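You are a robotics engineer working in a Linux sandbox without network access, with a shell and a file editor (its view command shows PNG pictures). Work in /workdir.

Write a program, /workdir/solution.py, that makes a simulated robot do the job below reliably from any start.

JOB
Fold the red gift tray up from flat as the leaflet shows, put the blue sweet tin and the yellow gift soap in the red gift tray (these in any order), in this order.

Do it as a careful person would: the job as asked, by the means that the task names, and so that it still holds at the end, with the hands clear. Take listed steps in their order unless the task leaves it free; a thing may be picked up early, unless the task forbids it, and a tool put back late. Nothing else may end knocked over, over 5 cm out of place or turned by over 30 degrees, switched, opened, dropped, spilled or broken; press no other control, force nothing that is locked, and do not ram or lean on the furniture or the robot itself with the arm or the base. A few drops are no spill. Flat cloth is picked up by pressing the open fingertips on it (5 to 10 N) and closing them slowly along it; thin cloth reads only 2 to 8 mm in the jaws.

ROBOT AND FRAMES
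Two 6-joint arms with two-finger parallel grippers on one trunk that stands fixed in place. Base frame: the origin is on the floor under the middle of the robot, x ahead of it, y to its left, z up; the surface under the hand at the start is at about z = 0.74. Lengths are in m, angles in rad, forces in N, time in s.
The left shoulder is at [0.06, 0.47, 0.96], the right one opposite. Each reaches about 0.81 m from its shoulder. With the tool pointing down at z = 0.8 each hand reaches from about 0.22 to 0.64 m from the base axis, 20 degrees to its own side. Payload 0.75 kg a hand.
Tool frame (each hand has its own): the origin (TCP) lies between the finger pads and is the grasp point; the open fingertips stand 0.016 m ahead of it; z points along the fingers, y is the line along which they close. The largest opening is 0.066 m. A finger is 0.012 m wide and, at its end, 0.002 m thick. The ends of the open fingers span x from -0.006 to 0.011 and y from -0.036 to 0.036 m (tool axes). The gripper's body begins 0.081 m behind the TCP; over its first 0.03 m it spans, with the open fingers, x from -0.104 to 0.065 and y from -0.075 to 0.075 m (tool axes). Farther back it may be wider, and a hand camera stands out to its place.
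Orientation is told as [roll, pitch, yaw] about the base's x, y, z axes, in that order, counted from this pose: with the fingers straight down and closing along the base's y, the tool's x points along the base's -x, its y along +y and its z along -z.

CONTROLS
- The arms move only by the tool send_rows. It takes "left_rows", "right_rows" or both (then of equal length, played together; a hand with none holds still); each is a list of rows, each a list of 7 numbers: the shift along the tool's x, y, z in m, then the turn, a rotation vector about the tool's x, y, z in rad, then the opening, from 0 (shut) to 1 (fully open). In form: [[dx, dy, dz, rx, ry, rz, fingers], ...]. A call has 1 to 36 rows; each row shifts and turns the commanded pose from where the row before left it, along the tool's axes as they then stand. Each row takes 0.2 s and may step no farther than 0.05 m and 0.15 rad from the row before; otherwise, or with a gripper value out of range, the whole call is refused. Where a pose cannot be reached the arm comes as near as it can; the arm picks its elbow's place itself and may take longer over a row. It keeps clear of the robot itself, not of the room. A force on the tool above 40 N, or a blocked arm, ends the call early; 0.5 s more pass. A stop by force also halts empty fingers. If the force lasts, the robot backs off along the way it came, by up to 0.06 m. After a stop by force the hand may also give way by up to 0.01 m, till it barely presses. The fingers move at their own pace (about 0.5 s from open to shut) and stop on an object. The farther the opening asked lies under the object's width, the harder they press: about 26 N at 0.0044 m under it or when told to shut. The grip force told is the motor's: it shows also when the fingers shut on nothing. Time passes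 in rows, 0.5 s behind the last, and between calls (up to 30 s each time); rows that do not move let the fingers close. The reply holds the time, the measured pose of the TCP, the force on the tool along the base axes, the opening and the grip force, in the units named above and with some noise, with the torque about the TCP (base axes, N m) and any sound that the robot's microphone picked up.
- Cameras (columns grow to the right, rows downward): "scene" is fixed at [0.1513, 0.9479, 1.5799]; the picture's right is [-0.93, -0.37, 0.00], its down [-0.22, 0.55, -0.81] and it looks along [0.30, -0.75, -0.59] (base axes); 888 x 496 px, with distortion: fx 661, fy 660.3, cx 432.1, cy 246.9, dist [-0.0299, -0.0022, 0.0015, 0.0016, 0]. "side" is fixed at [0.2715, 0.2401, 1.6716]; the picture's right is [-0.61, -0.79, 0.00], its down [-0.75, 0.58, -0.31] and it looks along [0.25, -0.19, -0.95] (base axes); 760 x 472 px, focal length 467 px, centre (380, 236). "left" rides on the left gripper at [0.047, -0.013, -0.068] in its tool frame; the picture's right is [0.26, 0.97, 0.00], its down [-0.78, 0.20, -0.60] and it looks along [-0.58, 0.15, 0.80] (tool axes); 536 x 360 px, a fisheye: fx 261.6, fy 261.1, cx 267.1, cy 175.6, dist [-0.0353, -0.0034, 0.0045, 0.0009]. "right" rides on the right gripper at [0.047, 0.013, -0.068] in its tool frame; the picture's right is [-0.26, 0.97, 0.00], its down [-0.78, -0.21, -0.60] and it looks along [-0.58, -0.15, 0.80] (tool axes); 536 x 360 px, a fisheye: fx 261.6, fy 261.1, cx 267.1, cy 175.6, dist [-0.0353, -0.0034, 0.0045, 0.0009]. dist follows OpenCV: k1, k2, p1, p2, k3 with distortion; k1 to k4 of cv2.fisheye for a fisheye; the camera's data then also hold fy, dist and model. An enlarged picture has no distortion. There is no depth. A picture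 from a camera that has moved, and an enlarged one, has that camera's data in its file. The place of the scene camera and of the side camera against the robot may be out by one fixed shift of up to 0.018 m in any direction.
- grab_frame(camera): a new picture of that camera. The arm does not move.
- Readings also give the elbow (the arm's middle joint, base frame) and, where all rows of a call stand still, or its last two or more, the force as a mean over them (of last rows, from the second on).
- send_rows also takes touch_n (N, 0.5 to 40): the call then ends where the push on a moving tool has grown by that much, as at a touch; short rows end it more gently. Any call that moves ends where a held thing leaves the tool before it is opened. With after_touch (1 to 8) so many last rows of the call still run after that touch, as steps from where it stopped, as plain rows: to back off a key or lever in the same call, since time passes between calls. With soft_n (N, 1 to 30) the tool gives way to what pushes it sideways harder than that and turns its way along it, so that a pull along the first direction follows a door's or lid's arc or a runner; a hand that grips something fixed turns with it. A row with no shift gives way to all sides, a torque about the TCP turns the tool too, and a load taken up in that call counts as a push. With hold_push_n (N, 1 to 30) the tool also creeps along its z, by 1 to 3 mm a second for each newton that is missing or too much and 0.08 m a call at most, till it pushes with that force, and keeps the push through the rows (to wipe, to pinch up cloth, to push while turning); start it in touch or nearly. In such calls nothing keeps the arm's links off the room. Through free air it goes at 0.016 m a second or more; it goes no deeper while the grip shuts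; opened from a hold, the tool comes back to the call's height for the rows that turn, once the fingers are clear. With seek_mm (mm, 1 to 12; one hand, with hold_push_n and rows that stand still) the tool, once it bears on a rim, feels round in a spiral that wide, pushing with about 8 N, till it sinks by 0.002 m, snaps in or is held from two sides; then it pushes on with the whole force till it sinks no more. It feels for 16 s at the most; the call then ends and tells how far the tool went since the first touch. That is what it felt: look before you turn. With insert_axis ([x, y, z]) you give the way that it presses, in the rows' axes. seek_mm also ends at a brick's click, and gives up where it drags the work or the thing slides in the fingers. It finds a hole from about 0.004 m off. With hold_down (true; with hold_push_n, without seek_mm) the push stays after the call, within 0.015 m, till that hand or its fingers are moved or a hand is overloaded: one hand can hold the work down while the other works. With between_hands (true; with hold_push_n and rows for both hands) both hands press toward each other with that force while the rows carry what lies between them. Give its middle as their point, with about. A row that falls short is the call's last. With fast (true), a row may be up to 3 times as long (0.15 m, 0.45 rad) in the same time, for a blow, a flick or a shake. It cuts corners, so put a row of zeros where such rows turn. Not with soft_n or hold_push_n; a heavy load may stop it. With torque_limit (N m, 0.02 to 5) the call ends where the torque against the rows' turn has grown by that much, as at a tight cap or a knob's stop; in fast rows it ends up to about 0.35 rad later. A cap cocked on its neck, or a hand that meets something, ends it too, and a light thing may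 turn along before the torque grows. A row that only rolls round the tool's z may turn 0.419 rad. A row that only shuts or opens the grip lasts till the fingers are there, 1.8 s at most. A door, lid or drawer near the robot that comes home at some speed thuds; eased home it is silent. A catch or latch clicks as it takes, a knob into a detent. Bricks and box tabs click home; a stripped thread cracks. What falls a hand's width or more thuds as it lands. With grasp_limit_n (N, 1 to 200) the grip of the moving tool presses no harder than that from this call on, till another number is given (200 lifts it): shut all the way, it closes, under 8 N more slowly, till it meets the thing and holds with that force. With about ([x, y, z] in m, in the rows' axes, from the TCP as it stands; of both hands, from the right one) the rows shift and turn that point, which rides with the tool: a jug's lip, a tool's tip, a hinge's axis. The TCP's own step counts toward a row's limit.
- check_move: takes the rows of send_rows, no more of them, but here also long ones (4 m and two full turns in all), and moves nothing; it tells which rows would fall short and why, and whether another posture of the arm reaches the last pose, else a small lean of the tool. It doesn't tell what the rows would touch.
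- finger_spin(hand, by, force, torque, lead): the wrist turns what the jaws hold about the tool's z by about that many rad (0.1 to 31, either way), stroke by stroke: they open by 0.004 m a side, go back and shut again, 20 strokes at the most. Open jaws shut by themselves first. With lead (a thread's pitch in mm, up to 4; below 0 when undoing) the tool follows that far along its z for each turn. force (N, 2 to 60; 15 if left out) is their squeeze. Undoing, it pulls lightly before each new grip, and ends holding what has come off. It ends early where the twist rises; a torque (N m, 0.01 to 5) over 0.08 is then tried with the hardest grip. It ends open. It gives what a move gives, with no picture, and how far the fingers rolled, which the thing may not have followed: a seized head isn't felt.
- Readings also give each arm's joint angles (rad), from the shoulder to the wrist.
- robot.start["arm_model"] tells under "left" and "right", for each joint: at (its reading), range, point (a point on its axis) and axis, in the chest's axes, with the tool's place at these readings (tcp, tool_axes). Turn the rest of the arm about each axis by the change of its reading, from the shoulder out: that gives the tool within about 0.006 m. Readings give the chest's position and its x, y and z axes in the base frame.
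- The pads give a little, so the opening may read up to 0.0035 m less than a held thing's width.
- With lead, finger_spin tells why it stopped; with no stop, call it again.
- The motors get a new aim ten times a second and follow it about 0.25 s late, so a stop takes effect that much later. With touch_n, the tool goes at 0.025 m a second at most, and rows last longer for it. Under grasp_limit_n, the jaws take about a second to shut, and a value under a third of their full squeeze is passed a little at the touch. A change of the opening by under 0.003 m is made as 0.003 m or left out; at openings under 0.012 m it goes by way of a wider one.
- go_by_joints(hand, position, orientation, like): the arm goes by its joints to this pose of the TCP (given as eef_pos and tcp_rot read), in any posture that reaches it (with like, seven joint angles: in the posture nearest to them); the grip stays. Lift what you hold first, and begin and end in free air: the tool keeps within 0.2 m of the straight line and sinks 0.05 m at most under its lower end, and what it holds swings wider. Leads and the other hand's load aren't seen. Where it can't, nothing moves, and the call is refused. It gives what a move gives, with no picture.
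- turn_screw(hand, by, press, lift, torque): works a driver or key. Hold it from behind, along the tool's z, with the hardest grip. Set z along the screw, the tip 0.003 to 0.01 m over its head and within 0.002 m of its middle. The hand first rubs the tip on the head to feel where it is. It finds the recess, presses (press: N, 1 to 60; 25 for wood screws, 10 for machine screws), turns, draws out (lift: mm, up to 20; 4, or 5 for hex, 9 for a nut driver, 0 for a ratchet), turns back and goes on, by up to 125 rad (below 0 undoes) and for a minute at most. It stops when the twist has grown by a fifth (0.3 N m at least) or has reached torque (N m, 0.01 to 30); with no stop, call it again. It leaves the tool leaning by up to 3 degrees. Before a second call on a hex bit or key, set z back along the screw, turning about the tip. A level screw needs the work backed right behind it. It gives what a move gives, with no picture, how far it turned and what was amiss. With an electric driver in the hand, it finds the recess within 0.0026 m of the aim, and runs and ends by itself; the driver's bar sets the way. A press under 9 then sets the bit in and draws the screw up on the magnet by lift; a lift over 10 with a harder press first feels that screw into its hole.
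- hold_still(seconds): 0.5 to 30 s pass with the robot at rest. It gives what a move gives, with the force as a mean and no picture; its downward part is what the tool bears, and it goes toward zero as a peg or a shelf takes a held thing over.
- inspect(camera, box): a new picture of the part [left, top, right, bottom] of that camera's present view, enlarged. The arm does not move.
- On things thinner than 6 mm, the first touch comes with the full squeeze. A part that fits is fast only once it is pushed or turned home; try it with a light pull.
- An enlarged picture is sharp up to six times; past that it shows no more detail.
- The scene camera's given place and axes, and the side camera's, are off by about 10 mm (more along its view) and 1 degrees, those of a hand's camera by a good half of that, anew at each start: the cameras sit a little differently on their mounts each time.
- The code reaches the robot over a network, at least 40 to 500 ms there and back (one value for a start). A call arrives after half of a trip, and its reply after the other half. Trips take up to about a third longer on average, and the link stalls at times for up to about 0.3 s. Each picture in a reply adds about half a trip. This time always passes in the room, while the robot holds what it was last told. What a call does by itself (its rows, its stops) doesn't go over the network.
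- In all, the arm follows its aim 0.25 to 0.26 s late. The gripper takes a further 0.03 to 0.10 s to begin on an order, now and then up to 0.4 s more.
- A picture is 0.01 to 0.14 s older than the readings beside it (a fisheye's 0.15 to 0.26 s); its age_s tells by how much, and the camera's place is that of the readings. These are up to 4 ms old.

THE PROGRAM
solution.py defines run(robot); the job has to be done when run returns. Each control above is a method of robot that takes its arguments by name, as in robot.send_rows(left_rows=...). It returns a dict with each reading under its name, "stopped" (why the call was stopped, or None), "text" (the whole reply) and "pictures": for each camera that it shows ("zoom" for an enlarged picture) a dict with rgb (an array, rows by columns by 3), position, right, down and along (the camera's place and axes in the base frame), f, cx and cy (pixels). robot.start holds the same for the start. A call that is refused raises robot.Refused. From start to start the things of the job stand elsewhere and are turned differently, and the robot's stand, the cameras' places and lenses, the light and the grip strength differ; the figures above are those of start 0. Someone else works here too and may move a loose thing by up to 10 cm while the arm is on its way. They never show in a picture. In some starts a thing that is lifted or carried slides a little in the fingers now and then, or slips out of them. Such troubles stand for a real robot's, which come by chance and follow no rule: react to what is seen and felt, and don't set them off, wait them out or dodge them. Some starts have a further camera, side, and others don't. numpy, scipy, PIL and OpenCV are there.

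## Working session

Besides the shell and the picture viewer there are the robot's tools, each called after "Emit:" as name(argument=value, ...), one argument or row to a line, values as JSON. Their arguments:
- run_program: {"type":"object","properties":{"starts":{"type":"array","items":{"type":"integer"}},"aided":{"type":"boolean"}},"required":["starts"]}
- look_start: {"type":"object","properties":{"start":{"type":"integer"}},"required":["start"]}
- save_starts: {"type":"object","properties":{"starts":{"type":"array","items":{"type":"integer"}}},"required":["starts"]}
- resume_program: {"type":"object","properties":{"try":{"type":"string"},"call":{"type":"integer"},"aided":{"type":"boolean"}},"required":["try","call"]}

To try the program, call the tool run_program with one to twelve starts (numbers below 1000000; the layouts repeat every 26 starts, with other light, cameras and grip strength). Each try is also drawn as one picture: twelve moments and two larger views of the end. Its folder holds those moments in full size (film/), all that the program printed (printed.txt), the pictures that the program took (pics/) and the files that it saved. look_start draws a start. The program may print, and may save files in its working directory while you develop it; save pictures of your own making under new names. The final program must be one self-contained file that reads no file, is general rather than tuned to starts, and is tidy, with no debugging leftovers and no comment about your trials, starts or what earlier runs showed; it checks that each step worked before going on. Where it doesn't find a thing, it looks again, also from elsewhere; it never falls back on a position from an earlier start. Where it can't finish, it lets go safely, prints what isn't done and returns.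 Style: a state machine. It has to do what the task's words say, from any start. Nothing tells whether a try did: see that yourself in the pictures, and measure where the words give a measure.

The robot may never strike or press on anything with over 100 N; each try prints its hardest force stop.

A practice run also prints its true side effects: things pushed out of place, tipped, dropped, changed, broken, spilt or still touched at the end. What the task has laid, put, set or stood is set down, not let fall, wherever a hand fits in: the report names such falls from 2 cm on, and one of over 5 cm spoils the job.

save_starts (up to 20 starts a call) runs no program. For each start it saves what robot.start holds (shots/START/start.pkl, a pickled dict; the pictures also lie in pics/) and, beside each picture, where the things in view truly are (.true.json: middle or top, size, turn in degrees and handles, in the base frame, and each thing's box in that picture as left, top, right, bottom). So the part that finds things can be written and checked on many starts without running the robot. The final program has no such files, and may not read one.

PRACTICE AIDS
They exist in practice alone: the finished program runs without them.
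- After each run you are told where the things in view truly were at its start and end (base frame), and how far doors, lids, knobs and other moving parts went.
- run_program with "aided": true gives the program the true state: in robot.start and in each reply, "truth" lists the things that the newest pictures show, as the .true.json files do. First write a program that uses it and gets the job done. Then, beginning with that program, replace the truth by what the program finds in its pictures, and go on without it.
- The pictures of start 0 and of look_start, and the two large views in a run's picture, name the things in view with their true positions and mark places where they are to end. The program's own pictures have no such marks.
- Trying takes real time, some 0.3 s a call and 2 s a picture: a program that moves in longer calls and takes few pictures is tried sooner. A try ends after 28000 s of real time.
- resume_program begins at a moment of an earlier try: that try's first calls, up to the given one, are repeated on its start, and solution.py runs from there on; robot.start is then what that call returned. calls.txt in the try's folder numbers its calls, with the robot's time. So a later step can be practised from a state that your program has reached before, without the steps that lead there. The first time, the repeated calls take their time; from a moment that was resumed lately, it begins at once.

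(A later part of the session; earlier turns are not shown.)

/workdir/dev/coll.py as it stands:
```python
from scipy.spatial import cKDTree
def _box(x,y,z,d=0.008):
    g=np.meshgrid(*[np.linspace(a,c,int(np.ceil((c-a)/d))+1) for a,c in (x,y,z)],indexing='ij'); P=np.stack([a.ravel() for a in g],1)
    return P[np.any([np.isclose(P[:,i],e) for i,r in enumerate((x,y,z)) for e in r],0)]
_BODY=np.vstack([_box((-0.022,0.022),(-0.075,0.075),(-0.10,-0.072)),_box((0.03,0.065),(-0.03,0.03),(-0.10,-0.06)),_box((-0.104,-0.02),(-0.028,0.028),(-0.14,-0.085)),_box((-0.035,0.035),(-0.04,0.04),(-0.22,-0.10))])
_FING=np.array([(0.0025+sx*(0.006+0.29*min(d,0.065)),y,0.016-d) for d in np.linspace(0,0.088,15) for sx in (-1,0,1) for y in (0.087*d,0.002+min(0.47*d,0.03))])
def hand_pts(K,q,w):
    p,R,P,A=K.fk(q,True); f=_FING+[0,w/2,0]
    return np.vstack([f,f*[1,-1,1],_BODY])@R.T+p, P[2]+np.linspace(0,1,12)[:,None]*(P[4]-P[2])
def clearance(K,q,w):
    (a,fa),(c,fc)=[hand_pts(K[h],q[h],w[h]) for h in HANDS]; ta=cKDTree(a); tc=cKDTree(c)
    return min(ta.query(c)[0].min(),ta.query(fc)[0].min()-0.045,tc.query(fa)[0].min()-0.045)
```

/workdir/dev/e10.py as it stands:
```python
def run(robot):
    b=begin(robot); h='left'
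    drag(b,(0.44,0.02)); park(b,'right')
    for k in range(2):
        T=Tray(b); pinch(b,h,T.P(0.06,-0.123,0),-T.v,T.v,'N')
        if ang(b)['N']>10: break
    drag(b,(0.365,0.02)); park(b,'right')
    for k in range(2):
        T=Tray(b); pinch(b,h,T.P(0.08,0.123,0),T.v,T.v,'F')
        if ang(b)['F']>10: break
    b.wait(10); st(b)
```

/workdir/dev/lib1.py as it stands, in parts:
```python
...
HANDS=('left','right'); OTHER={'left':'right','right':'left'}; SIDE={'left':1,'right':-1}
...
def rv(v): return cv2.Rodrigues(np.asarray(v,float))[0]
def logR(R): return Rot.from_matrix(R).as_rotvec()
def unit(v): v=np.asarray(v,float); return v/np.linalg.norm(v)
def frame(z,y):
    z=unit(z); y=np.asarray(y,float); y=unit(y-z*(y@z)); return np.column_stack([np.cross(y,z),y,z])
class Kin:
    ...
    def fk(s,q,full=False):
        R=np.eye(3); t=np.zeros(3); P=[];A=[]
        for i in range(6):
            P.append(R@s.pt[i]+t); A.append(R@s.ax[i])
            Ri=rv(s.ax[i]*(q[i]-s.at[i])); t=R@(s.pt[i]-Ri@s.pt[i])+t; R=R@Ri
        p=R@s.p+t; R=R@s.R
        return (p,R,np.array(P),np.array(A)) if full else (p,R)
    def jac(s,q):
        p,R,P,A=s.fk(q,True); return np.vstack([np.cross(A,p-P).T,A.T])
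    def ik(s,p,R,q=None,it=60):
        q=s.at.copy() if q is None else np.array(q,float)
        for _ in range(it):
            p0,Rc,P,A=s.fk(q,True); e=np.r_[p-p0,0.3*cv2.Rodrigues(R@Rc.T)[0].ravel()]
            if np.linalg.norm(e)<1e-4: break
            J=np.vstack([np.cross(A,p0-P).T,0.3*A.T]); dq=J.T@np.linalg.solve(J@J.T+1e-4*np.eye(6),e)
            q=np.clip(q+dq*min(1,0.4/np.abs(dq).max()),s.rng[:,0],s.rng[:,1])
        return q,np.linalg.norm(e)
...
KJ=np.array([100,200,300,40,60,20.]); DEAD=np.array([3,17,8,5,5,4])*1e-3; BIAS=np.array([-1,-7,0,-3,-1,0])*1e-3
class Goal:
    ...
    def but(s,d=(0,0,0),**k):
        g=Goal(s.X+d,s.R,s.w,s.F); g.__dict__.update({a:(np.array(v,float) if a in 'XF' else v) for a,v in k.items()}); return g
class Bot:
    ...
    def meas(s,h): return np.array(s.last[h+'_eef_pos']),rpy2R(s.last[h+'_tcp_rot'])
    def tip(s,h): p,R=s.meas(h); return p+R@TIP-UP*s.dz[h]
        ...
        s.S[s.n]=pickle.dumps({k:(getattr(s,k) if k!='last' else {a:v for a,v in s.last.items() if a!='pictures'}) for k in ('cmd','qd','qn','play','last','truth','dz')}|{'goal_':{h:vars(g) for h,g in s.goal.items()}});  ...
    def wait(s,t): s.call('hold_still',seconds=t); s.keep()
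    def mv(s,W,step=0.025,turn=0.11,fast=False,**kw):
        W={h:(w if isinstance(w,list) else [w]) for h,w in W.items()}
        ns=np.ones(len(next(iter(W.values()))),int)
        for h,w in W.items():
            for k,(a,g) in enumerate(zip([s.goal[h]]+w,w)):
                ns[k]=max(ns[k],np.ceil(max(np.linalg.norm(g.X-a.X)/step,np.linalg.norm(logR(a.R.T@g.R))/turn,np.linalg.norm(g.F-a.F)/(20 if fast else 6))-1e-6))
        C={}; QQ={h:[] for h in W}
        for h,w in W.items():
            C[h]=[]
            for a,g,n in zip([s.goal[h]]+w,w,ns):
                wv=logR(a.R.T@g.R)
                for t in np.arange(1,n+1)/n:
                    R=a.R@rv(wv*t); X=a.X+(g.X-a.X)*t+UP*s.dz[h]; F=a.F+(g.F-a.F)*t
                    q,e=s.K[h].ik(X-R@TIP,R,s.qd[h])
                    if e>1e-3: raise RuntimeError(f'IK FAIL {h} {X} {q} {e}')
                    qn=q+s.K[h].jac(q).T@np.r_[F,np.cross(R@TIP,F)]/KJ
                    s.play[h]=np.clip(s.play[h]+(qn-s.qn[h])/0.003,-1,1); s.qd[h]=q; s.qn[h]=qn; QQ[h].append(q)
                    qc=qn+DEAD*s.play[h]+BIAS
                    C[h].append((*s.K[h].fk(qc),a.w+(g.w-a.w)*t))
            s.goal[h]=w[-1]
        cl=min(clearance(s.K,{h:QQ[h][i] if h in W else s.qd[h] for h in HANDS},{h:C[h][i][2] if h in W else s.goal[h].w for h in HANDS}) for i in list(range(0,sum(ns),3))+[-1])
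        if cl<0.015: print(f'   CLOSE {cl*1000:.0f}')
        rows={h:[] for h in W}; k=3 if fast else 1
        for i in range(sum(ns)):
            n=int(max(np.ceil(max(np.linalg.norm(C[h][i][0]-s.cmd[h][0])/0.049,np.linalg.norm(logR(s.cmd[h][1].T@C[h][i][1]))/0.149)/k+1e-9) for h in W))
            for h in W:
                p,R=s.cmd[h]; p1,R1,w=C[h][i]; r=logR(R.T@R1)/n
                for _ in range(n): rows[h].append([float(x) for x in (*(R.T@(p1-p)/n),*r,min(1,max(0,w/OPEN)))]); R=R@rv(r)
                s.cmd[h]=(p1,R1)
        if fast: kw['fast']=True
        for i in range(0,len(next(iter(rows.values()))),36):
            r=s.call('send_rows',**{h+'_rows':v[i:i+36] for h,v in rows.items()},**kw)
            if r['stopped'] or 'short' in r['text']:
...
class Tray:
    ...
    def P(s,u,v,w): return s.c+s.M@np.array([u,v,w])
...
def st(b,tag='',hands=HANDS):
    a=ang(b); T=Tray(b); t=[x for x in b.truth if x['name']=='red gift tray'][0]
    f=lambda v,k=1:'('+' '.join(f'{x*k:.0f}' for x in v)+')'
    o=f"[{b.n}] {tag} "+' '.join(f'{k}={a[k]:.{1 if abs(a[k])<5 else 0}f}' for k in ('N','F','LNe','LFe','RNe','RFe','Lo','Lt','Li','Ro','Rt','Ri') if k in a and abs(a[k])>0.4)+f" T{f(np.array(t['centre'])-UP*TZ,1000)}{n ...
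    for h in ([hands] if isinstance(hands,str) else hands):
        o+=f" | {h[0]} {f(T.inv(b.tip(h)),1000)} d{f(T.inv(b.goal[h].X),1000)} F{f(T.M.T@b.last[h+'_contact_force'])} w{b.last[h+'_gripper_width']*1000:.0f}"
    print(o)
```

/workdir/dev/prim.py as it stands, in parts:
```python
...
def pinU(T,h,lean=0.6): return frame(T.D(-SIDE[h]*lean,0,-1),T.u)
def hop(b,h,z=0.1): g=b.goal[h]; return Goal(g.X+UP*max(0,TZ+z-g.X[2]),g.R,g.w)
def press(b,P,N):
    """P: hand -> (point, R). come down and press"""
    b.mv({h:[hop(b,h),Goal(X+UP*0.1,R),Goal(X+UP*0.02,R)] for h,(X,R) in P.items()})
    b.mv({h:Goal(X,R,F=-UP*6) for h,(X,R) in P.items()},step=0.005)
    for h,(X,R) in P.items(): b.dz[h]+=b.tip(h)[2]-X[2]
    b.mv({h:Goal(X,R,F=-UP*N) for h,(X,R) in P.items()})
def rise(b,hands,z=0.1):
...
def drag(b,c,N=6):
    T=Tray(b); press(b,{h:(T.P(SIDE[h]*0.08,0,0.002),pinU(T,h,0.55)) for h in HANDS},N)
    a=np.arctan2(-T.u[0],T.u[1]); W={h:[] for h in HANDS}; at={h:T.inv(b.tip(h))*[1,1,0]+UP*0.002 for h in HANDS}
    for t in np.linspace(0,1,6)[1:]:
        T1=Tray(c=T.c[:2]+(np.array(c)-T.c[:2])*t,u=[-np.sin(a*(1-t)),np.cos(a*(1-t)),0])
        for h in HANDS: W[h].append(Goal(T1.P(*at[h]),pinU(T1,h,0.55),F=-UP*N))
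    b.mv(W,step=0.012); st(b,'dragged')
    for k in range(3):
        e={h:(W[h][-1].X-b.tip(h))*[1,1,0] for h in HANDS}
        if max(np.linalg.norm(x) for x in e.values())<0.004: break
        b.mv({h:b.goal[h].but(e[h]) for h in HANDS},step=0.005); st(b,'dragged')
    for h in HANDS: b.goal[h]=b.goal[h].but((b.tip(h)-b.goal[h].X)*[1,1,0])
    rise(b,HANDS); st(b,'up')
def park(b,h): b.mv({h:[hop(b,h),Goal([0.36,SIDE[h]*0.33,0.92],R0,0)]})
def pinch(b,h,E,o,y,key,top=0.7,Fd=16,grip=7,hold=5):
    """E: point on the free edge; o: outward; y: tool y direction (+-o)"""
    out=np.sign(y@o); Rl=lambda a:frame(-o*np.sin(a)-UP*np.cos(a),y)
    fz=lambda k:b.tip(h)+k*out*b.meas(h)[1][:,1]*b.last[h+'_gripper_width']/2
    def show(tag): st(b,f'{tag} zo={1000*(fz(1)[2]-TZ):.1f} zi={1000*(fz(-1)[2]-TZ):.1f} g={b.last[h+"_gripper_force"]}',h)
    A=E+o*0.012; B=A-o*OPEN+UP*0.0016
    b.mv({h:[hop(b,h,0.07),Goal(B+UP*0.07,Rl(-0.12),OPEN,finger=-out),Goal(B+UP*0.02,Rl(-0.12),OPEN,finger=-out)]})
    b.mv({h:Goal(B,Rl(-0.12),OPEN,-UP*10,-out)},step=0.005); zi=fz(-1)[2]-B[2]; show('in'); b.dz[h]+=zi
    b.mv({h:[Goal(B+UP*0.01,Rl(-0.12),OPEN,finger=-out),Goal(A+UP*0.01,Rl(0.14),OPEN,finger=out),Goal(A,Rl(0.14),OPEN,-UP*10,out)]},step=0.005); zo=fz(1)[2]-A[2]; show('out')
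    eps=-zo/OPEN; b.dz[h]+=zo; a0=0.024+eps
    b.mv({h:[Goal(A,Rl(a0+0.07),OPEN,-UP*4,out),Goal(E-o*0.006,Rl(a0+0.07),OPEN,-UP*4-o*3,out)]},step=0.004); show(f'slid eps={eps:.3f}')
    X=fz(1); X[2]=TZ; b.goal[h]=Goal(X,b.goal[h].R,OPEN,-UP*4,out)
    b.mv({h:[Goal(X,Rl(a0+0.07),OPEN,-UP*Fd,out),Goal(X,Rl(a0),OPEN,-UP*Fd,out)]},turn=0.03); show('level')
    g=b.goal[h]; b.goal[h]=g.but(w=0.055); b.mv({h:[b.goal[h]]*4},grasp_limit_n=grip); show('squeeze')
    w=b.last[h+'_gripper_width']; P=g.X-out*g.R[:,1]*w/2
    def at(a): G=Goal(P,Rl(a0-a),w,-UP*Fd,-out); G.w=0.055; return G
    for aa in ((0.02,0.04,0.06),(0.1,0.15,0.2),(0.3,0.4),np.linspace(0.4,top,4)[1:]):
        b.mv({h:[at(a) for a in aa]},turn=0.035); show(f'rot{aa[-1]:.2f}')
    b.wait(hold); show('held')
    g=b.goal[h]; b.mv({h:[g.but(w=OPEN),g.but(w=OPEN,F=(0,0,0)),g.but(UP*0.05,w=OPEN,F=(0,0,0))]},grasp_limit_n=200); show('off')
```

```bash
cd /workdir/dev; python - <<'EOF'
s=open('lib1.py').read()
old=s[s.index("        C={}; QQ"):s.index("        cl=min(")]
new='''        C={}; QQ={h:[] for h in W}
        for h,w in W.items():
            C[h]=[]
            for a,g,n in zip([s.goal[h]]+w,w,ns):
                wv=logR(a.R.T@g.R)
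                for t in np.arange(1,n+1)/n:
                    R=a.R@rv(wv*t); X=a.X+(g.X-a.X)*t+UP*s.dz[h]; F=a.F+(g.F-a.F)*t
                    q,e=s.K[h].ik(X-R@TIP,R,s.qd[h])
                    if e>1e-3: raise RuntimeError(f'IK FAIL {h} {X} {q} {e}')
                    qn=q+s.K[h].jac(q).T@np.r_[F,np.cross(R@TIP,F)]/KJ+BIAS
                    play=np.clip((q-s.qd[h])/0.0015,-1,1); s.qd[h]=q; QQ[h].append(q)
                    C[h].append((*s.K[h].fk(qn+DEAD*play*fric),a.w+(g.w-a.w)*t))
            C[h]+=[C[h][-1]]*hold+[(*s.K[h].fk(qn),g.w)]*rest
            s.goal[h]=w[-1]
'''
s=s.replace(old,new).replace("fast=False,**kw):","fast=False,fric=1,hold=2,rest=1,**kw):").replace("for i in list(range(0,sum(ns),3))+[-1])","for i in list(range(0,sum(ns),3))+[-1])").replace("        for i in range(sum(ns)):\n","        for i in range(sum(ns)+hold+rest):\n")
s=s.replace("    def wait(s,t)","""    def anchor(s,h,X=None,**k):
        g=s.goal[h]=s.goal[h].but(X=s.tip(h) if X is None else X,**k); s.qd[h]=s.K[h].ik(g.X+UP*s.dz[h]-g.R@TIP,g.R,s.qd[h])[0]; return g
    def wait(s,t)""")
open('lib1.py','w').write(s)
s=open('prim.py').read()
s=s.replace("for h,(X,R) in P.items(): b.dz[h]+=b.tip(h)[2]-X[2]","for h,(X,R) in P.items(): b.dz[h]+=b.tip(h)[2]-X[2]; b.anchor(h)").replace("b.mv({h:Goal(X,R,F=-UP*N) for h,(X,R) in P.items()})","b.mv({h:b.goal[h].but(F=-UP*N) for h in P})")
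s=s.replace("for h in HANDS: b.goal[h]=b.goal[h].but((b.tip(h)-b.goal[h].X)*[1,1,0])","for h in HANDS: b.anchor(h)")
s=s.replace("W[h].append(Goal(T1.P(*at[h]),pinU(T1,h,0.55),F=-UP*N))","X=T1.P(*at[h]); W[h].append(Goal(X,pinU(T1,h,0.55),F=-UP*N+0.4*N*unit(X-T.P(*at[h]))))")
s=s.replace("b.goal[h]=Goal(X,b.goal[h].R,OPEN,-UP*4,out)","b.anchor(h)").replace("Goal(E-o*0.006,Rl(a0+0.07),OPEN,-UP*4-o*3,out)","Goal(E-o*0.002,Rl(a0+0.07),OPEN,-UP*4-o*3,out)").replace("0.055; return","0.050; return").replace("but(w=0.055)","but(w=0.050)")
s=s.replace("show('in'); b.dz[h]+=zi","show('in'); b.dz[h]+=zi; b.anchor(h)").replace("b.dz[h]+=zo;","b.dz[h]+=zo; b.anchor(h);")
open('prim.py','w').write(s)
s=open('e10.py').read().replace("T.P(0.06,-0.123,0),-T.v,T.v,'N'","T.P(0.085,-0.123,0),-T.v,T.v,'N',top=0.55")
open('e10.py','w').write(s)
EOF
cat lib1.py coll.py prim.py e10.py > ../solution.py
```

```text
(no output)
```

Emit:
run_program(
  starts=[4],
  aided=true,
)

```text
start 4: the program ran to its end; ended at 189 s after 61 calls; force stops 0; side effects: none; picture: runs/023_start4/film.png
truly, at the start (base frame, m): red gift tray middle [0.444, -0.026, 0.741], turned -85.0 degrees; blue sweet tin middle [0.352, 0.346, 0.76], turned 5.0 degrees; red gift tray inside top [0.448, -0.025, 0.742], turned -85.0 degrees; yellow gift soap middle [0.5, -0.3, 0.756], turned 172.0 degrees; red gift tray left inner wall middle [0.427, 0.162, 0.741], turned to 0.0 degrees (shut 90.0, open 0.0); red gift tray left wall top middle [0.429, 0.134, 0.741], turned to 0.0 degrees (shut 90.0, open 0.0); red gift tray left outer wall middle [0.432, 0.106, 0.741], turned to 0.0 degrees (shut 90.0, open 0.0); red gift tray left front ear middle [0.336, 0.1, 0.741], turned to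 0.0 degrees (shut 90.0, open 0.0); red gift tray left back ear middle [0.527, 0.118, 0.741], turned to 0.0 degrees (shut 90.0, open 0.0); red gift tray right front ear middle [0.361, -0.169, 0.741], turned to 0.0 degrees (shut 90.0, open 0.0); red gift tray front wall middle [0.347, -0.034, 0.741], turned to 0.0 degrees (shut 90.0, open 0.0); red gift tray right outer wall middle [0.456, -0.157, 0.741], turned to 0.0 degrees (shut 90.0, open 0.0); red gift tray right wall top middle [0.459, -0.185, 0.741], turned to 0.0 degrees (shut 90.0, open 0.0); red gift tray right inner wall middle [0.462, -0.213, 0.741], turned to 0.0 degrees (shut 90.0, open 0.0); red gift tray back wall middle [0.541, -0.017, 0.741], turned to 0.0 degrees (shut 90.0, open 0.0); red gift tray right back ear middle [0.552, -0.151, 0.741], turned to 0.0 degrees (shut 90.0, open 0.0)
truly, at the end (base frame, m): red gift tray middle [0.379, 0.011, 0.741], turned -93.0 degrees; blue sweet tin middle [0.352, 0.346, 0.76], turned 5.0 degrees; red gift tray inside top [0.383, 0.011, 0.742], turned -93.0 degrees; yellow gift soap middle [0.5, -0.3, 0.756], turned 172.0 degrees; red gift tray left back ear middle [0.481, 0.142, 0.741], turned to 0.1 degrees (shut 90.0, open 0.0); red gift tray back wall middle [0.476, 0.007, 0.741], turned to 0.5 degrees (shut 90.0, open 0.0); red gift tray left outer wall middle [0.386, 0.143, 0.741], turned to 0.1 degrees (shut 90.0, open 0.0); red gift tray left wall top middle [0.387, 0.171, 0.741], turned to -0.0 degrees (shut 90.0, open 0.0); red gift tray left inner wall middle [0.388, 0.199, 0.741], turned to -0.0 degrees (shut 90.0, open 0.0); red gift tray left front ear middle [0.29, 0.151, 0.742], turned to -0.0 degrees (shut 90.0, open 0.0); red gift tray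 front wall middle [0.282, 0.016, 0.742], turned to 2.1 degrees (shut 90.0, open 0.0); red gift tray right back ear middle [0.468, -0.128, 0.741], turned to 0.1 degrees (shut 90.0, open 0.0); red gift tray right outer wall middle [0.373, -0.121, 0.741], turned to 0.1 degrees (shut 90.0, open 0.0); red gift tray right inner wall middle [0.37, -0.177, 0.741], turned to 0.0 degrees (shut 90.0, open 0.0); red gift tray right wall top middle [0.372, -0.149, 0.741], turned to 0.0 degrees (shut 90.0, open 0.0); red gift tray right front ear middle [0.278, -0.119, 0.742], turned to 0.1 degrees (shut 90.0, open 0.0)
truly, parts that move: red gift tray left inner wall turns from 90 (shut) to 0 (open) degrees: 0 at the start, 0 to 0 on the way, -0 at the end; red gift tray left wall top turns from 90 (shut) to 0 (open) degrees: 0 at the start, 0 to 0 on the way, -0 at the end; red gift tray left outer wall turns from 90 (shut) to 0 (open) degrees: 0 at the start, 0 to 0.1 on the way, 0.1 at the end; red gift tray left front ear turns from 90 (shut) to 0 (open) degrees: 0 at the start, 0 to 0 on the way, -0 at the end; red gift tray left back ear turns from 90 (shut) to 0 (open) degrees: 0 at the start, 0 to 0.1 on the way, 0.1 at the end; red gift tray right front ear turns from 90 (shut) to 0 (open) degrees: 0 at the start, 0 to 0.1 on the way, 0.1 at the end; red gift tray front wall turns from 90 (shut) to 0 (open) degrees: 0 at the start, 0 to 10.5 on the way, 2.1 at the end; red gift tray right outer wall turns from 90 (shut) to 0 (open) degrees: 0 at the start, 0 to 0.2 on the way, 0.1 at the end
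```

```bash
cd /workdir; cat $(ls -d runs/* | tail -1)/log.txt | cut -c1-200
```

```text
[4] dragged  T(442 17 1)2/0 | l (85 3 3) d(82 2 2) F(0 -4 6) w0 | r (-77 -7 3) d(-78 -6 2) F(-4 -2 4) w0
[5] up  T(442 17 1)1/0 | l (88 1 96) d(85 1 100) F(-0 -1 -2) w0 | r (-78 -5 97) d(-77 -6 100) F(4 5 -1) w0
[8] in zo=4.6 zi=-3.4 g=0.0  T(442 17 1)1/0 | l (88 -102 1) d(85 -102 6) F(-3 1 3) w66
[9] out zo=0.3 zi=9.5 g=0.2  T(442 16 1)1/0 | l (88 -101 5) d(86 -102 5) F(-3 4 14) w66
[10] slid eps=-0.005 zo=0.4 zi=7.0 g=0.0  T(450 16 1)-2/0 | l (86 -94 4) d(81 -100 3) F(1 -1 1) w66
[11] level zo=0.7 zi=1.9 g=0.0  T(451 16 1)-2/0 | l (86 -93 1) d(85 -95 1) F(3 -2 13) w65
[12] squeeze zo=0.5 zi=0.8 g=1.7  T(451 16 1)-3/0 | l (83 -101 1) d(84 -96 1) F(-0 -4 18) w51
[13] rot0.06 zo=2.7 zi=0.2 g=0.3 N=1.8 T(451 16 1)-3/0 | l (82 -101 1) d(84 -96 2) F(0 -6 17) w51
[14] rot0.20 zo=10.2 zi=1.3 g=0.1  T(451 16 1)-3/0 | l (81 -99 6) d(84 -96 6) F(-1 -7 17) w49
[15] rot0.40 zo=21.2 zi=3.2 g=0.0  T(451 16 1)-3/0 | l (79 -97 12) d(84 -94 11) F(-3 -2 19) w49
[16] rot0.55 zo=28.6 zi=4.6 g=0.0  T(451 16 1)-3/0 | l (78 -94 17) d(84 -93 14) F(-6 1 23) w48
[17] held zo=28.6 zi=4.6 g=0.0  T(452 16 1)-3/0 | l (78 -95 17) d(84 -94 14) F(-4 -1 23) w48
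[18] off zo=77.3 zi=43.9 g=0.0  T(456 16 1)-3/0 | l (86 -97 61) d(84 -98 64) F(0 -0 -2) w66
[20] in zo=9.0 zi=1.1 g=0.1  T(457 16 1)-3/0 | l (88 -103 5) d(85 -103 6) F(4 -3 8) w66
[21] out zo=0.5 zi=9.3 g=0.0  T(457 16 1)-3/0 | l (89 -103 5) d(85 -103 5) F(3 -2 10) w66
[22] slid eps=-0.008 zo=0.6 zi=6.6 g=0.0  T(463 16 1)-6/0 | l (85 -94 4) d(80 -99 3) F(4 -5 2) w66
[23] level zo=0.6 zi=1.6 g=0.1  T(464 16 1)-7/0 | l (83 -94 1) d(83 -96 1) F(-2 3 14) w65
[24] squeeze zo=0.4 zi=0.5 g=3.6  T(464 15 1)-7/0 | l (83 -101 0) d(84 -97 1) F(-0 -3 18) w50
[25] rot0.06 zo=3.1 zi=0.3 g=3.0 N=3.1 T(465 16 1)-6/0 | l (83 -100 2) d(85 -96 2) F(1 -6 18) w50
[26] rot0.20 zo=10.7 zi=1.5 g=3.2 N=10 T(465 16 1)-6/0 | l (82 -99 6) d(85 -96 6) F(-1 -6 18) w50
[27] rot0.40 zo=20.6 zi=3.1 g=0.0 N=1.8 T(466 16 1)-6/0 | l (80 -97 12) d(84 -95 10) F(1 -9 18) w48
[28] rot0.55 zo=27.8 zi=4.3 g=0.0 N=1.8 T(466 16 1)-6/0 | l (79 -94 16) d(85 -93 14) F(5 -13 20) w47
[29] held zo=27.8 zi=4.3 g=0.0 N=1.8 T(466 16 1)-6/0 | l (79 -94 16) d(85 -93 14) F(-0 -6 21) w47
[30] off zo=75.8 zi=41.7 g=0.1 N=1.9 T(471 15 1)-7/0 | l (85 -99 59) d(83 -100 64) F(-9 13 -1) w66
[34] dragged N=2.1 T(377 21 1)-2/0 | l (80 -17 1) d(79 -14 2) F(-2 1 2) w0 | r (-83 -11 2) d(-83 -10 2) F(-1 1 2) w0
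[35] up N=2.1 T(376 21 1)-2/0 | l (81 -17 99) d(80 -16 100) F(2 -2 -3) w0 | r (-84 -9 98) d(-83 -10 100) F(3 2 -1) w0
[38] in zo=2.9 zi=-3.7 g=0.1 N=2.1 T(376 21 1)-2/0 | l (84 98 -0) d(80 102 6) F(10 -11 8) w66
[39] out zo=-0.9 zi=8.5 g=0.2 N=2.1 T(377 21 1)-2/0 | l (82 101 4) d(80 101 5) F(12 -18 10) w65
[40] slid eps=0.014 zo=0.1 zi=7.2 g=0.1 N=2.1 T(377 21 1)-2/0 | l (81 88 4) d(80 87 4) F(4 -0 4) w66
[41] level zo=0.8 zi=3.1 g=0.0 N=2.1 T(377 21 1)-2/0 | l (82 88 2) d(81 88 1) F(6 -6 17) w66
[42] squeeze zo=0.7 zi=3.0 g=4.4 N=2.1 T(377 21 1)-2/0 | l (82 87 2) d(81 88 1) F(5 -4 17) w64
[43] rot0.06 zo=2.8 zi=2.5 g=1.8 N=2.1 F=1.0 T(378 20 1)-2/0 | l (83 82 3) d(82 87 3) F(10 -14 19) w52
[44] rot0.20 zo=8.9 zi=1.9 g=0.4 N=2.1 F=1.0 T(379 20 1)-2/0 | l (84 80 5) d(82 85 8) F(-1 1 20) w49
[45] rot0.40 zo=16.9 zi=0.6 g=0.1 N=2.1 F=1.0 T(379 20 1)-2/0 | l (87 78 9) d(82 83 14) F(5 -6 17) w49
[46] rot0.70 zo=26.8 zi=-1.7 g=0.0 N=2.1 F=1.0 T(380 17 1)-3/0 | l (95 74 13) d(86 76 22) F(5 -3 14) w48
[47] held zo=27.0 zi=-1.6 g=0.0 N=2.1 F=1.0 T(381 17 1)-3/0 | l (95 73 13) d(86 75 22) F(4 -2 14) w48
[48] off zo=88.9 zi=48.5 g=0.0 N=2.1 F=1.0 T(378 15 1)-2/0 | l (90 81 69) d(87 80 72) F(-3 1 -2) w66
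[50] in zo=9.5 zi=2.4 g=0.0 N=2.1 F=1.0 T(378 15 1)-3/0 | l (85 99 6) d(82 100 6) F(7 -8 13) w66
[51] out zo=-0.8 zi=8.7 g=0.0 N=2.1 F=1.0 T(378 15 1)-3/0 | l (84 99 4) d(82 101 5) F(13 -20 11) w65
[52] slid eps=0.013 zo=0.1 zi=7.5 g=0.0 N=2.1 F=1.0 T(378 15 1)-3/0 | l (82 87 4) d(82 87 4) F(-2 6 5) w66
[53] level zo=0.9 zi=3.3 g=0.0 N=2.1 F=1.0 T(378 15 1)-3/0 | l (83 87 2) d(82 86 1) F(3 -4 18) w66
[54] squeeze zo=0.9 zi=3.3 g=6.8 N=2.1 F=1.0 T(378 15 1)-3/0 | l (83 87 2) d(82 86 1) F(2 -2 19) w65
[55] rot0.06 zo=3.0 zi=2.6 g=2.0 N=2.1 F=0.5 T(380 15 1)-3/0 | l (83 80 3) d(82 84 3) F(7 -11 21) w52
[56] rot0.20 zo=8.9 zi=1.8 g=1.5 N=2.1 F=0.5 T(380 15 1)-3/0 | l (84 79 5) d(82 84 8) F(1 -3 19) w49
[57] rot0.40 zo=16.8 zi=0.5 g=0.1 N=2.1 F=0.5 T(380 15 1)-3/0 | l (87 77 9) d(82 82 14) F(1 -1 16) w49
[58] rot0.70 zo=28.0 zi=-1.8 g=0.1 N=2.1 F=0.5 T(381 13 1)-3/0 | l (93 74 13) d(84 76 22) F(4 -3 15) w50
[59] held zo=28.3 zi=-1.7 g=0.1 N=2.1 F=0.5 T(381 12 1)-3/0 | l (94 74 13) d(85 76 22) F(6 -2 13) w50
[60] off zo=89.2 zi=48.9 g=0.0 N=2.1 F=0.5 T(379 11 1)-3/0 | l (89 79 69) d(86 78 72) F(-3 3 -2) w66
[61]  N=2.1 F=0.5 T(379 11 1)-3/0 | l (88 79 70) d(86 78 72) F(-2 2 -2) w66 | r (-342 -1 182) d(-342 -1 180) F(-1 0 0) w0
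```

```bash
cd /workdir/dev; python - <<'EOF'
s=open('prim.py').read()
s=s[:s.index('def pinch')]+'''
def pinch(b,h,E,o,y,key,top=0.7,Fd=22,grip=3,push=6,hold=5):
    """E: point on the free edge; o: outward; y: tool y direction (+-o)"""
    out=np.sign(y@o); Rl=lambda a:frame(-o*np.sin(a)-UP*np.cos(a),y)
    fz=lambda k:b.tip(h)+k*out*b.meas(h)[1][:,1]*b.last[h+'_gripper_width']/2
    def show(tag): st(b,f'{tag} zo={1000*(fz(1)[2]-TZ):.1f} zi={1000*(fz(-1)[2]-TZ):.1f} g={b.last[h+"_gripper_force"]} tq={np.cross(o,UP)@b.last[h+"_torque"]:.2f}',h)
    A=E+o*0.010
    b.mv({h:[hop(b,h,0.07),Goal(A+UP*0.07,Rl(0.14),OPEN,finger=out),Goal(A+UP*0.02,Rl(0.14),OPEN,finger=out)]})
    b.mv({h:Goal(A,Rl(0.14),OPEN,-UP*8,out)},step=0.005); show('out')
    b.dz[h]+=fz(1)[2]-A[2]; b.anchor(h)
    b.mv({h:[Goal(A,Rl(0.14),OPEN,-UP*4,out),Goal(E-o*0.002,Rl(0.14),OPEN,-UP*4-o*3,out)]},step=0.004); show('slid')
    g=b.anchor(h); X=fz(1); X[2]=TZ
    b.mv({h:[g.but(F=-UP*Fd),g.but(F=-UP*Fd-o*push)]}); show('load')
    def at(a):
        G=Goal(X,Rl(a),OPEN,-UP*Fd-o*push,out) if a>0.024 else Goal(X-o*OPEN+UP*0.0016,Rl(a),OPEN,-UP*Fd-o*push,-out)
        G.w=0.05; return G
    b.goal[h]=b.goal[h].but(w=0.05)
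    for aa in (0.1,0.05,0.0,-0.05,-0.1):
        b.mv({h:at(aa)},turn=0.01,grasp_limit_n=grip,hold=0,rest=0); show(f'rot{aa:.2f}')
    for aa in (-0.2,-0.35,-top):
        b.mv({h:at(aa)},turn=0.03); show(f'rot{aa:.2f}')
    b.wait(hold); show('held')
    g=b.anchor(h); b.mv({h:[g.but(w=OPEN,F=-UP*Fd),g.but(w=OPEN,F=(0,0,0)),g.but(UP*0.05,w=OPEN,F=(0,0,0))]},grasp_limit_n=200); show('off')
'''
open('prim.py','w').write(s)
EOF
cat lib1.py coll.py prim.py e10.py > ../solution.py
```

```text
(no output)
```

Emit:
run_program(
  starts=[4],
  aided=true,
)

```text
start 4: the program ran to its end; ended at 187 s after 71 calls; force stops 0; side effects: none; picture: runs/024_start4/film.png
truly, at the start (base frame, m): red gift tray middle [0.444, -0.026, 0.741], turned -85.0 degrees; blue sweet tin middle [0.352, 0.346, 0.76], turned 5.0 degrees; red gift tray inside top [0.448, -0.025, 0.742], turned -85.0 degrees; yellow gift soap middle [0.5, -0.3, 0.756], turned 172.0 degrees; red gift tray left inner wall middle [0.427, 0.162, 0.741], turned to 0.0 degrees (shut 90.0, open 0.0); red gift tray left wall top middle [0.429, 0.134, 0.741], turned to 0.0 degrees (shut 90.0, open 0.0); red gift tray left outer wall middle [0.432, 0.106, 0.741], turned to 0.0 degrees (shut 90.0, open 0.0); red gift tray left front ear middle [0.336, 0.1, 0.741], turned to 0.0 degrees (shut 90.0, open 0.0); red gift tray left back ear middle [0.527, 0.118, 0.741], turned to 0.0 degrees (shut 90.0, open 0.0); red gift tray right front ear middle [0.361, -0.169, 0.741], turned to 0.0 degrees (shut 90.0, open 0.0); red gift tray front wall middle [0.347, -0.034, 0.741], turned to 0.0 degrees (shut 90.0, open 0.0); red gift tray right outer wall middle [0.456, -0.157, 0.741], turned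 to 0.0 degrees (shut 90.0, open 0.0); red gift tray right wall top middle [0.459, -0.185, 0.741], turned to 0.0 degrees (shut 90.0, open 0.0); red gift tray right inner wall middle [0.462, -0.213, 0.741], turned to 0.0 degrees (shut 90.0, open 0.0); red gift tray back wall middle [0.541, -0.017, 0.741], turned to 0.0 degrees (shut 90.0, open 0.0); red gift tray right back ear middle [0.552, -0.151, 0.741], turned to 0.0 degrees (shut 90.0, open 0.0)
truly, at the end (base frame, m): red gift tray middle [0.36, 0.013, 0.741], turned -94.0 degrees; blue sweet tin middle [0.352, 0.346, 0.76], turned 5.0 degrees; red gift tray inside top [0.364, 0.012, 0.742], turned -94.0 degrees; yellow gift soap middle [0.5, -0.3, 0.756], turned 172.0 degrees; red gift tray left back ear middle [0.464, 0.141, 0.741], turned to 0.0 degrees (shut 90.0, open 0.0); red gift tray left outer wall middle [0.369, 0.144, 0.741], turned to 0.0 degrees (shut 90.0, open 0.0); red gift tray back wall middle [0.456, 0.006, 0.741], turned to 0.2 degrees (shut 90.0, open 0.0); red gift tray left wall top middle [0.37, 0.173, 0.741], turned to -0.0 degrees (shut 90.0, open 0.0); red gift tray left inner wall middle [0.372, 0.2, 0.741], turned to -0.0 degrees (shut 90.0, open 0.0); red gift tray left front ear middle [0.273, 0.154, 0.741], turned to 0.1 degrees (shut 90.0, open 0.0); red gift tray front wall middle [0.263, 0.019, 0.741], turned to 0.1 degrees (shut 90.0, open 0.0); red gift tray right back ear middle [0.446, -0.129, 0.741], turned to 0.1 degrees (shut 90.0, open 0.0); red gift tray right outer wall middle [0.351, -0.119, 0.741], turned to 0.2 degrees (shut 90.0, open 0.0); red gift tray right inner wall middle [0.347, -0.175, 0.741], turned to 0.0 degrees (shut 90.0, open 0.0); red gift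 tray right wall top middle [0.349, -0.147, 0.741], turned to 0.0 degrees (shut 90.0, open 0.0); red gift tray right front ear middle [0.255, -0.116, 0.741], turned to 0.2 degrees (shut 90.0, open 0.0)
truly, parts that move: red gift tray left inner wall turns from 90 (shut) to 0 (open) degrees: 0 at the start, 0 to 0 on the way, -0 at the end; red gift tray left wall top turns from 90 (shut) to 0 (open) degrees: 0 at the start, 0 to 0 on the way, -0 at the end; red gift tray left outer wall turns from 90 (shut) to 0 (open) degrees: 0 at the start, 0 to 0.1 on the way, 0 at the end; red gift tray left front ear turns from 90 (shut) to 0 (open) degrees: 0 at the start, 0 to 0.1 on the way, 0.1 at the end; red gift tray left back ear turns from 90 (shut) to 0 (open) degrees: 0 at the start, 0 to 0.1 on the way, 0 at the end; red gift tray right front ear turns from 90 (shut) to 0 (open) degrees: 0 at the start, 0 to 0.2 on the way, 0.2 at the end; red gift tray front wall turns from 90 (shut) to 0 (open) degrees: 0 at the start, 0 to 11.2 on the way, 0.1 at the end; red gift tray right outer wall turns from 90 (shut) to 0 (open) degrees: 0 at the start, 0 to 0.2 on the way, 0.2 at the end
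```

```bash
cd /workdir; cat $(ls -d runs/* | tail -1)/log.txt | cut -c1-200
```

```text
[4] dragged  T(443 16 1)2/0 | l (85 2 2) d(83 2 2) F(-3 3 10) w0 | r (-76 -8 2) d(-76 -7 2) F(-3 -1 5) w0
[5] up  T(442 16 1)2/0 | l (86 3 96) d(85 3 100) F(-1 1 -2) w0 | r (-77 -7 97) d(-76 -7 100) F(0 2 -1) w0
[8] out zo=-4.5 zi=4.4 g=0.0 tq=0.34  T(442 16 1)2/0 | l (88 -101 -0) d(85 -100 5) F(-5 2 5) w66
[9] slid zo=-0.0 zi=9.8 g=0.2 tq=0.31  T(450 16 1)-1/0 | l (83 -94 5) d(80 -101 5) F(-4 4 3) w66
[10] load zo=-0.4 zi=8.9 g=0.0 tq=0.78  T(451 16 1)-1/0 | l (84 -94 4) d(83 -95 5) F(-5 -6 19) w66
[11] rot0.10 zo=-0.5 zi=5.8 g=2.4 tq=0.64  T(452 16 1)-2/0 | l (82 -97 3) d(81 -97 3) F(4 -14 25) w61
[12] rot0.05 zo=-0.1 zi=3.1 g=2.3 tq=0.62  T(452 16 1)-2/0 | l (81 -97 1) d(81 -97 2) F(4 -15 25) w61
[13] rot0.00 zo=0.2 zi=0.5 g=3.4 tq=0.53  T(452 16 1)-2/0 | l (80 -96 0) d(81 -97 2) F(3 -14 24) w61
[14] rot-0.05 zo=1.9 zi=-0.3 g=3.5 tq=-0.81 N=1.4 T(454 16 1)-2/0 | l (82 -95 1) d(81 -99 3) F(3 -14 21) w60
[15] rot-0.10 zo=4.8 zi=0.3 g=3.2 tq=-0.78 N=4.0 T(454 16 1)-2/0 | l (81 -95 3) d(81 -98 5) F(3 -14 21) w60
[16] rot-0.20 zo=9.7 zi=1.4 g=0.1 tq=-0.40 N=0.5 T(456 19 1)-2/0 | l (79 -90 6) d(78 -100 8) F(-6 -2 15) w51
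[17] rot-0.35 zo=17.6 zi=2.5 g=0.0 tq=-0.51 N=0.5 T(456 19 1)-2/0 | l (78 -88 10) d(78 -99 13) F(-6 -4 18) w50
[18] rot-0.55 zo=27.6 zi=4.0 g=0.0 tq=-0.17 N=0.5 T(456 20 1)-2/0 | l (77 -85 16) d(78 -96 19) F(-8 -1 21) w49
[19] held zo=27.5 zi=4.1 g=0.2 tq=-0.27 N=0.5 T(456 20 1)-2/0 | l (77 -85 16) d(78 -96 19) F(-8 -2 22) w49
[20] off zo=81.4 zi=46.9 g=0.0 tq=-0.04 N=0.5 T(462 19 1)-3/0 | l (77 -94 64) d(76 -92 66) F(-1 -1 -2) w66
[22] out zo=-0.1 zi=9.0 g=0.1 tq=0.12 N=0.5 T(462 19 1)-3/0 | l (89 -101 4) d(85 -100 5) F(5 -4 8) w66
[23] slid zo=0.2 zi=9.7 g=0.0 tq=0.27 N=0.5 T(469 18 1)-6/0 | l (85 -93 5) d(81 -100 5) F(-5 5 1) w66
[24] load zo=-0.3 zi=9.1 g=0.1 tq=0.88 N=0.5 T(470 18 1)-6/0 | l (86 -93 4) d(85 -94 5) F(-7 -2 20) w66
[25] rot0.10 zo=-0.6 zi=5.2 g=2.8 tq=0.65 N=0.5 T(470 18 1)-6/0 | l (85 -96 2) d(85 -94 3) F(3 -18 26) w59
[26] rot0.05 zo=-0.4 zi=2.5 g=3.5 tq=0.57 N=0.5 T(471 18 1)-6/0 | l (84 -96 1) d(85 -95 2) F(3 -16 24) w59
[27] rot0.00 zo=-0.2 zi=-0.1 g=3.4 tq=0.49 N=0.5 T(471 18 1)-6/0 | l (84 -96 -0) d(85 -95 2) F(3 -15 24) w59
[28] rot-0.05 zo=2.2 zi=-0.1 g=3.8 tq=-0.48 N=2.3 T(473 18 1)-7/0 | l (83 -96 1) d(83 -98 3) F(-1 -10 24) w57
[29] rot-0.10 zo=5.1 zi=0.3 g=3.7 tq=-0.80 N=5 T(473 19 1)-7/0 | l (81 -96 3) d(82 -98 5) F(3 -17 22) w57
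[30] rot-0.20 zo=11.1 zi=0.9 g=3.1 tq=-0.35 N=11 T(474 19 1)-7/0 | l (81 -96 6) d(82 -99 8) F(-7 -3 21) w57
[31] rot-0.35 zo=17.9 zi=2.3 g=0.2 tq=-0.34  T(475 19 1)-7/0 | l (80 -91 10) d(82 -98 13) F(-8 -3 20) w50
[32] rot-0.55 zo=27.7 zi=3.7 g=0.1 tq=-0.08  T(475 20 1)-7/0 | l (79 -88 16) d(81 -95 19) F(-11 3 20) w50
[33] held zo=27.8 zi=3.8 g=0.0 tq=-0.25  T(475 20 1)-7/0 | l (79 -88 16) d(81 -95 19) F(-5 -5 21) w50
[34] off zo=76.0 zi=41.2 g=0.0 tq=0.08  T(481 20 1)-7/0 | l (80 -96 59) d(78 -94 66) F(-6 11 -2) w66
[38] dragged  T(374 19 1)-3/0 | l (81 -21 1) d(82 -14 2) F(1 -2 1) w0 | r (-80 -7 2) d(-79 -5 2) F(-0 2 2) w0
[39] dragged  T(374 19 1)-3/0 | l (80 -19 1) d(82 -8 2) F(2 -4 3) w0 | r (-79 -8 2) d(-78 -3 2) F(-3 -2 6) w0
[40] dragged  T(374 20 1)-4/0 | l (80 -15 1) d(82 -4 2) F(3 -6 8) w0 | r (-80 -7 2) d(-79 1 2) F(-6 -4 8) w0
[41] up  T(374 20 1)-4/0 | l (83 -15 99) d(80 -15 100) F(1 -3 -3) w0 | r (-81 -7 99) d(-80 -7 100) F(3 4 -1) w0
[44] out zo=-6.1 zi=4.0 g=0.0 tq=0.18  T(374 20 1)-4/0 | l (84 97 -1) d(80 100 5) F(13 -17 4) w66
[45] slid zo=0.2 zi=9.4 g=0.1 tq=0.09  T(374 20 1)-4/0 | l (82 89 5) d(80 88 5) F(-4 10 5) w66
[46] load zo=-0.4 zi=8.4 g=0.3 tq=0.77  T(374 20 1)-4/0 | l (82 89 4) d(82 89 5) F(-12 23 21) w66
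[47] rot0.10 zo=-0.5 zi=5.4 g=4.9 tq=0.49  T(374 20 1)-4/0 | l (82 89 2) d(82 88 3) F(-11 23 15) w65
[48] rot0.05 zo=-0.4 zi=3.2 g=3.3 tq=-0.60  T(371 21 1)-3/0 | l (81 89 1) d(80 93 2) F(-9 19 20) w63
[49] rot0.00 zo=1.7 zi=2.6 g=3.5 tq=-0.77 F=3.2 T(370 21 1)-4/0 | l (83 87 2) d(81 92 2) F(-7 18 20) w63
[50] rot-0.05 zo=4.2 zi=2.3 g=3.5 tq=-0.78 F=6 T(369 21 1)-4/0 | l (83 88 3) d(81 93 3) F(-8 18 21) w63
[51] rot-0.10 zo=7.2 zi=2.2 g=2.3 tq=-0.78 F=10 T(369 21 1)-4/0 | l (84 87 5) d(81 93 5) F(-7 18 20) w63
[52] rot-0.20 zo=9.5 zi=1.3 g=0.0 tq=-0.59  T(368 21 1)-4/0 | l (85 82 5) d(81 94 8) F(6 -1 30) w50
[53] rot-0.35 zo=15.7 zi=0.5 g=0.1 tq=-0.46  T(368 21 1)-4/0 | l (87 80 8) d(81 92 13) F(7 -1 26) w49
[54] rot-0.70 zo=27.8 zi=-2.1 g=0.0 tq=-0.24  T(369 17 1)-4/0 | l (94 75 13) d(85 85 23) F(12 -4 25) w48
[55] held zo=27.8 zi=-2.1 g=0.1 tq=-0.21  T(369 17 1)-4/0 | l (93 75 13) d(85 85 23) F(11 -4 26) w48
[56] off zo=81.6 zi=39.2 g=0.1 tq=0.10  T(367 17 1)-4/0 | l (93 77 60) d(94 77 63) F(-5 3 -3) w66
[58] out zo=0.2 zi=9.5 g=0.1 tq=0.29  T(367 17 1)-4/0 | l (82 99 5) d(80 100 5) F(12 -18 8) w65
[59] slid zo=0.2 zi=9.3 g=0.0 tq=0.33  T(367 17 1)-4/0 | l (81 88 5) d(80 88 5) F(3 -2 2) w66
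[60] load zo=-0.7 zi=8.1 g=0.3 tq=0.94  T(367 17 1)-4/0 | l (81 88 4) d(81 88 5) F(-2 10 22) w66
[61] rot0.10 zo=-0.6 zi=5.5 g=5.1 tq=0.48  T(367 17 1)-4/0 | l (82 88 2) d(81 88 3) F(-12 22 16) w64
[62] rot0.05 zo=-1.0 zi=2.9 g=2.2 tq=-0.37  T(363 17 1)-4/0 | l (83 87 1) d(81 92 2) F(-10 18 17) w64
[63] rot0.00 zo=1.5 zi=2.6 g=4.0 tq=-0.82 F=3.2 T(362 17 1)-4/0 | l (83 88 2) d(82 93 2) F(-7 18 21) w63
[64] rot-0.05 zo=4.5 zi=2.5 g=2.4 tq=-0.80 F=7 T(361 17 1)-4/0 | l (83 88 3) d(82 94 3) F(-7 17 21) w63
[65] rot-0.10 zo=7.0 zi=2.2 g=2.3 tq=-0.78 F=10 T(361 18 1)-4/0 | l (83 88 5) d(81 94 5) F(-7 16 19) w63
[66] rot-0.20 zo=9.1 zi=1.1 g=0.1 tq=-0.72  T(361 18 1)-4/0 | l (84 80 5) d(81 93 8) F(1 3 31) w50
[67] rot-0.35 zo=15.1 zi=0.1 g=0.0 tq=-0.75  T(361 17 1)-4/0 | l (87 79 8) d(82 92 13) F(5 0 27) w49
[68] rot-0.70 zo=27.4 zi=-2.3 g=0.0 tq=-0.22  T(361 12 1)-4/0 | l (94 75 13) d(87 86 23) F(8 -2 23) w48
[69] held zo=27.4 zi=-2.4 g=0.1 tq=-0.22  T(361 12 1)-4/0 | l (94 75 13) d(87 86 23) F(9 -2 23) w48
[70] off zo=83.9 zi=41.4 g=0.1 tq=0.08  T(360 13 1)-4/0 | l (94 77 63) d(93 76 63) F(-5 4 -3) w66
[71]   T(360 13 1)-4/0 | l (94 76 63) d(93 76 63) F(-2 1 -1) w66 | r (-342 23 182) d(-342 24 180) F(-0 -0 -0) w0
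```

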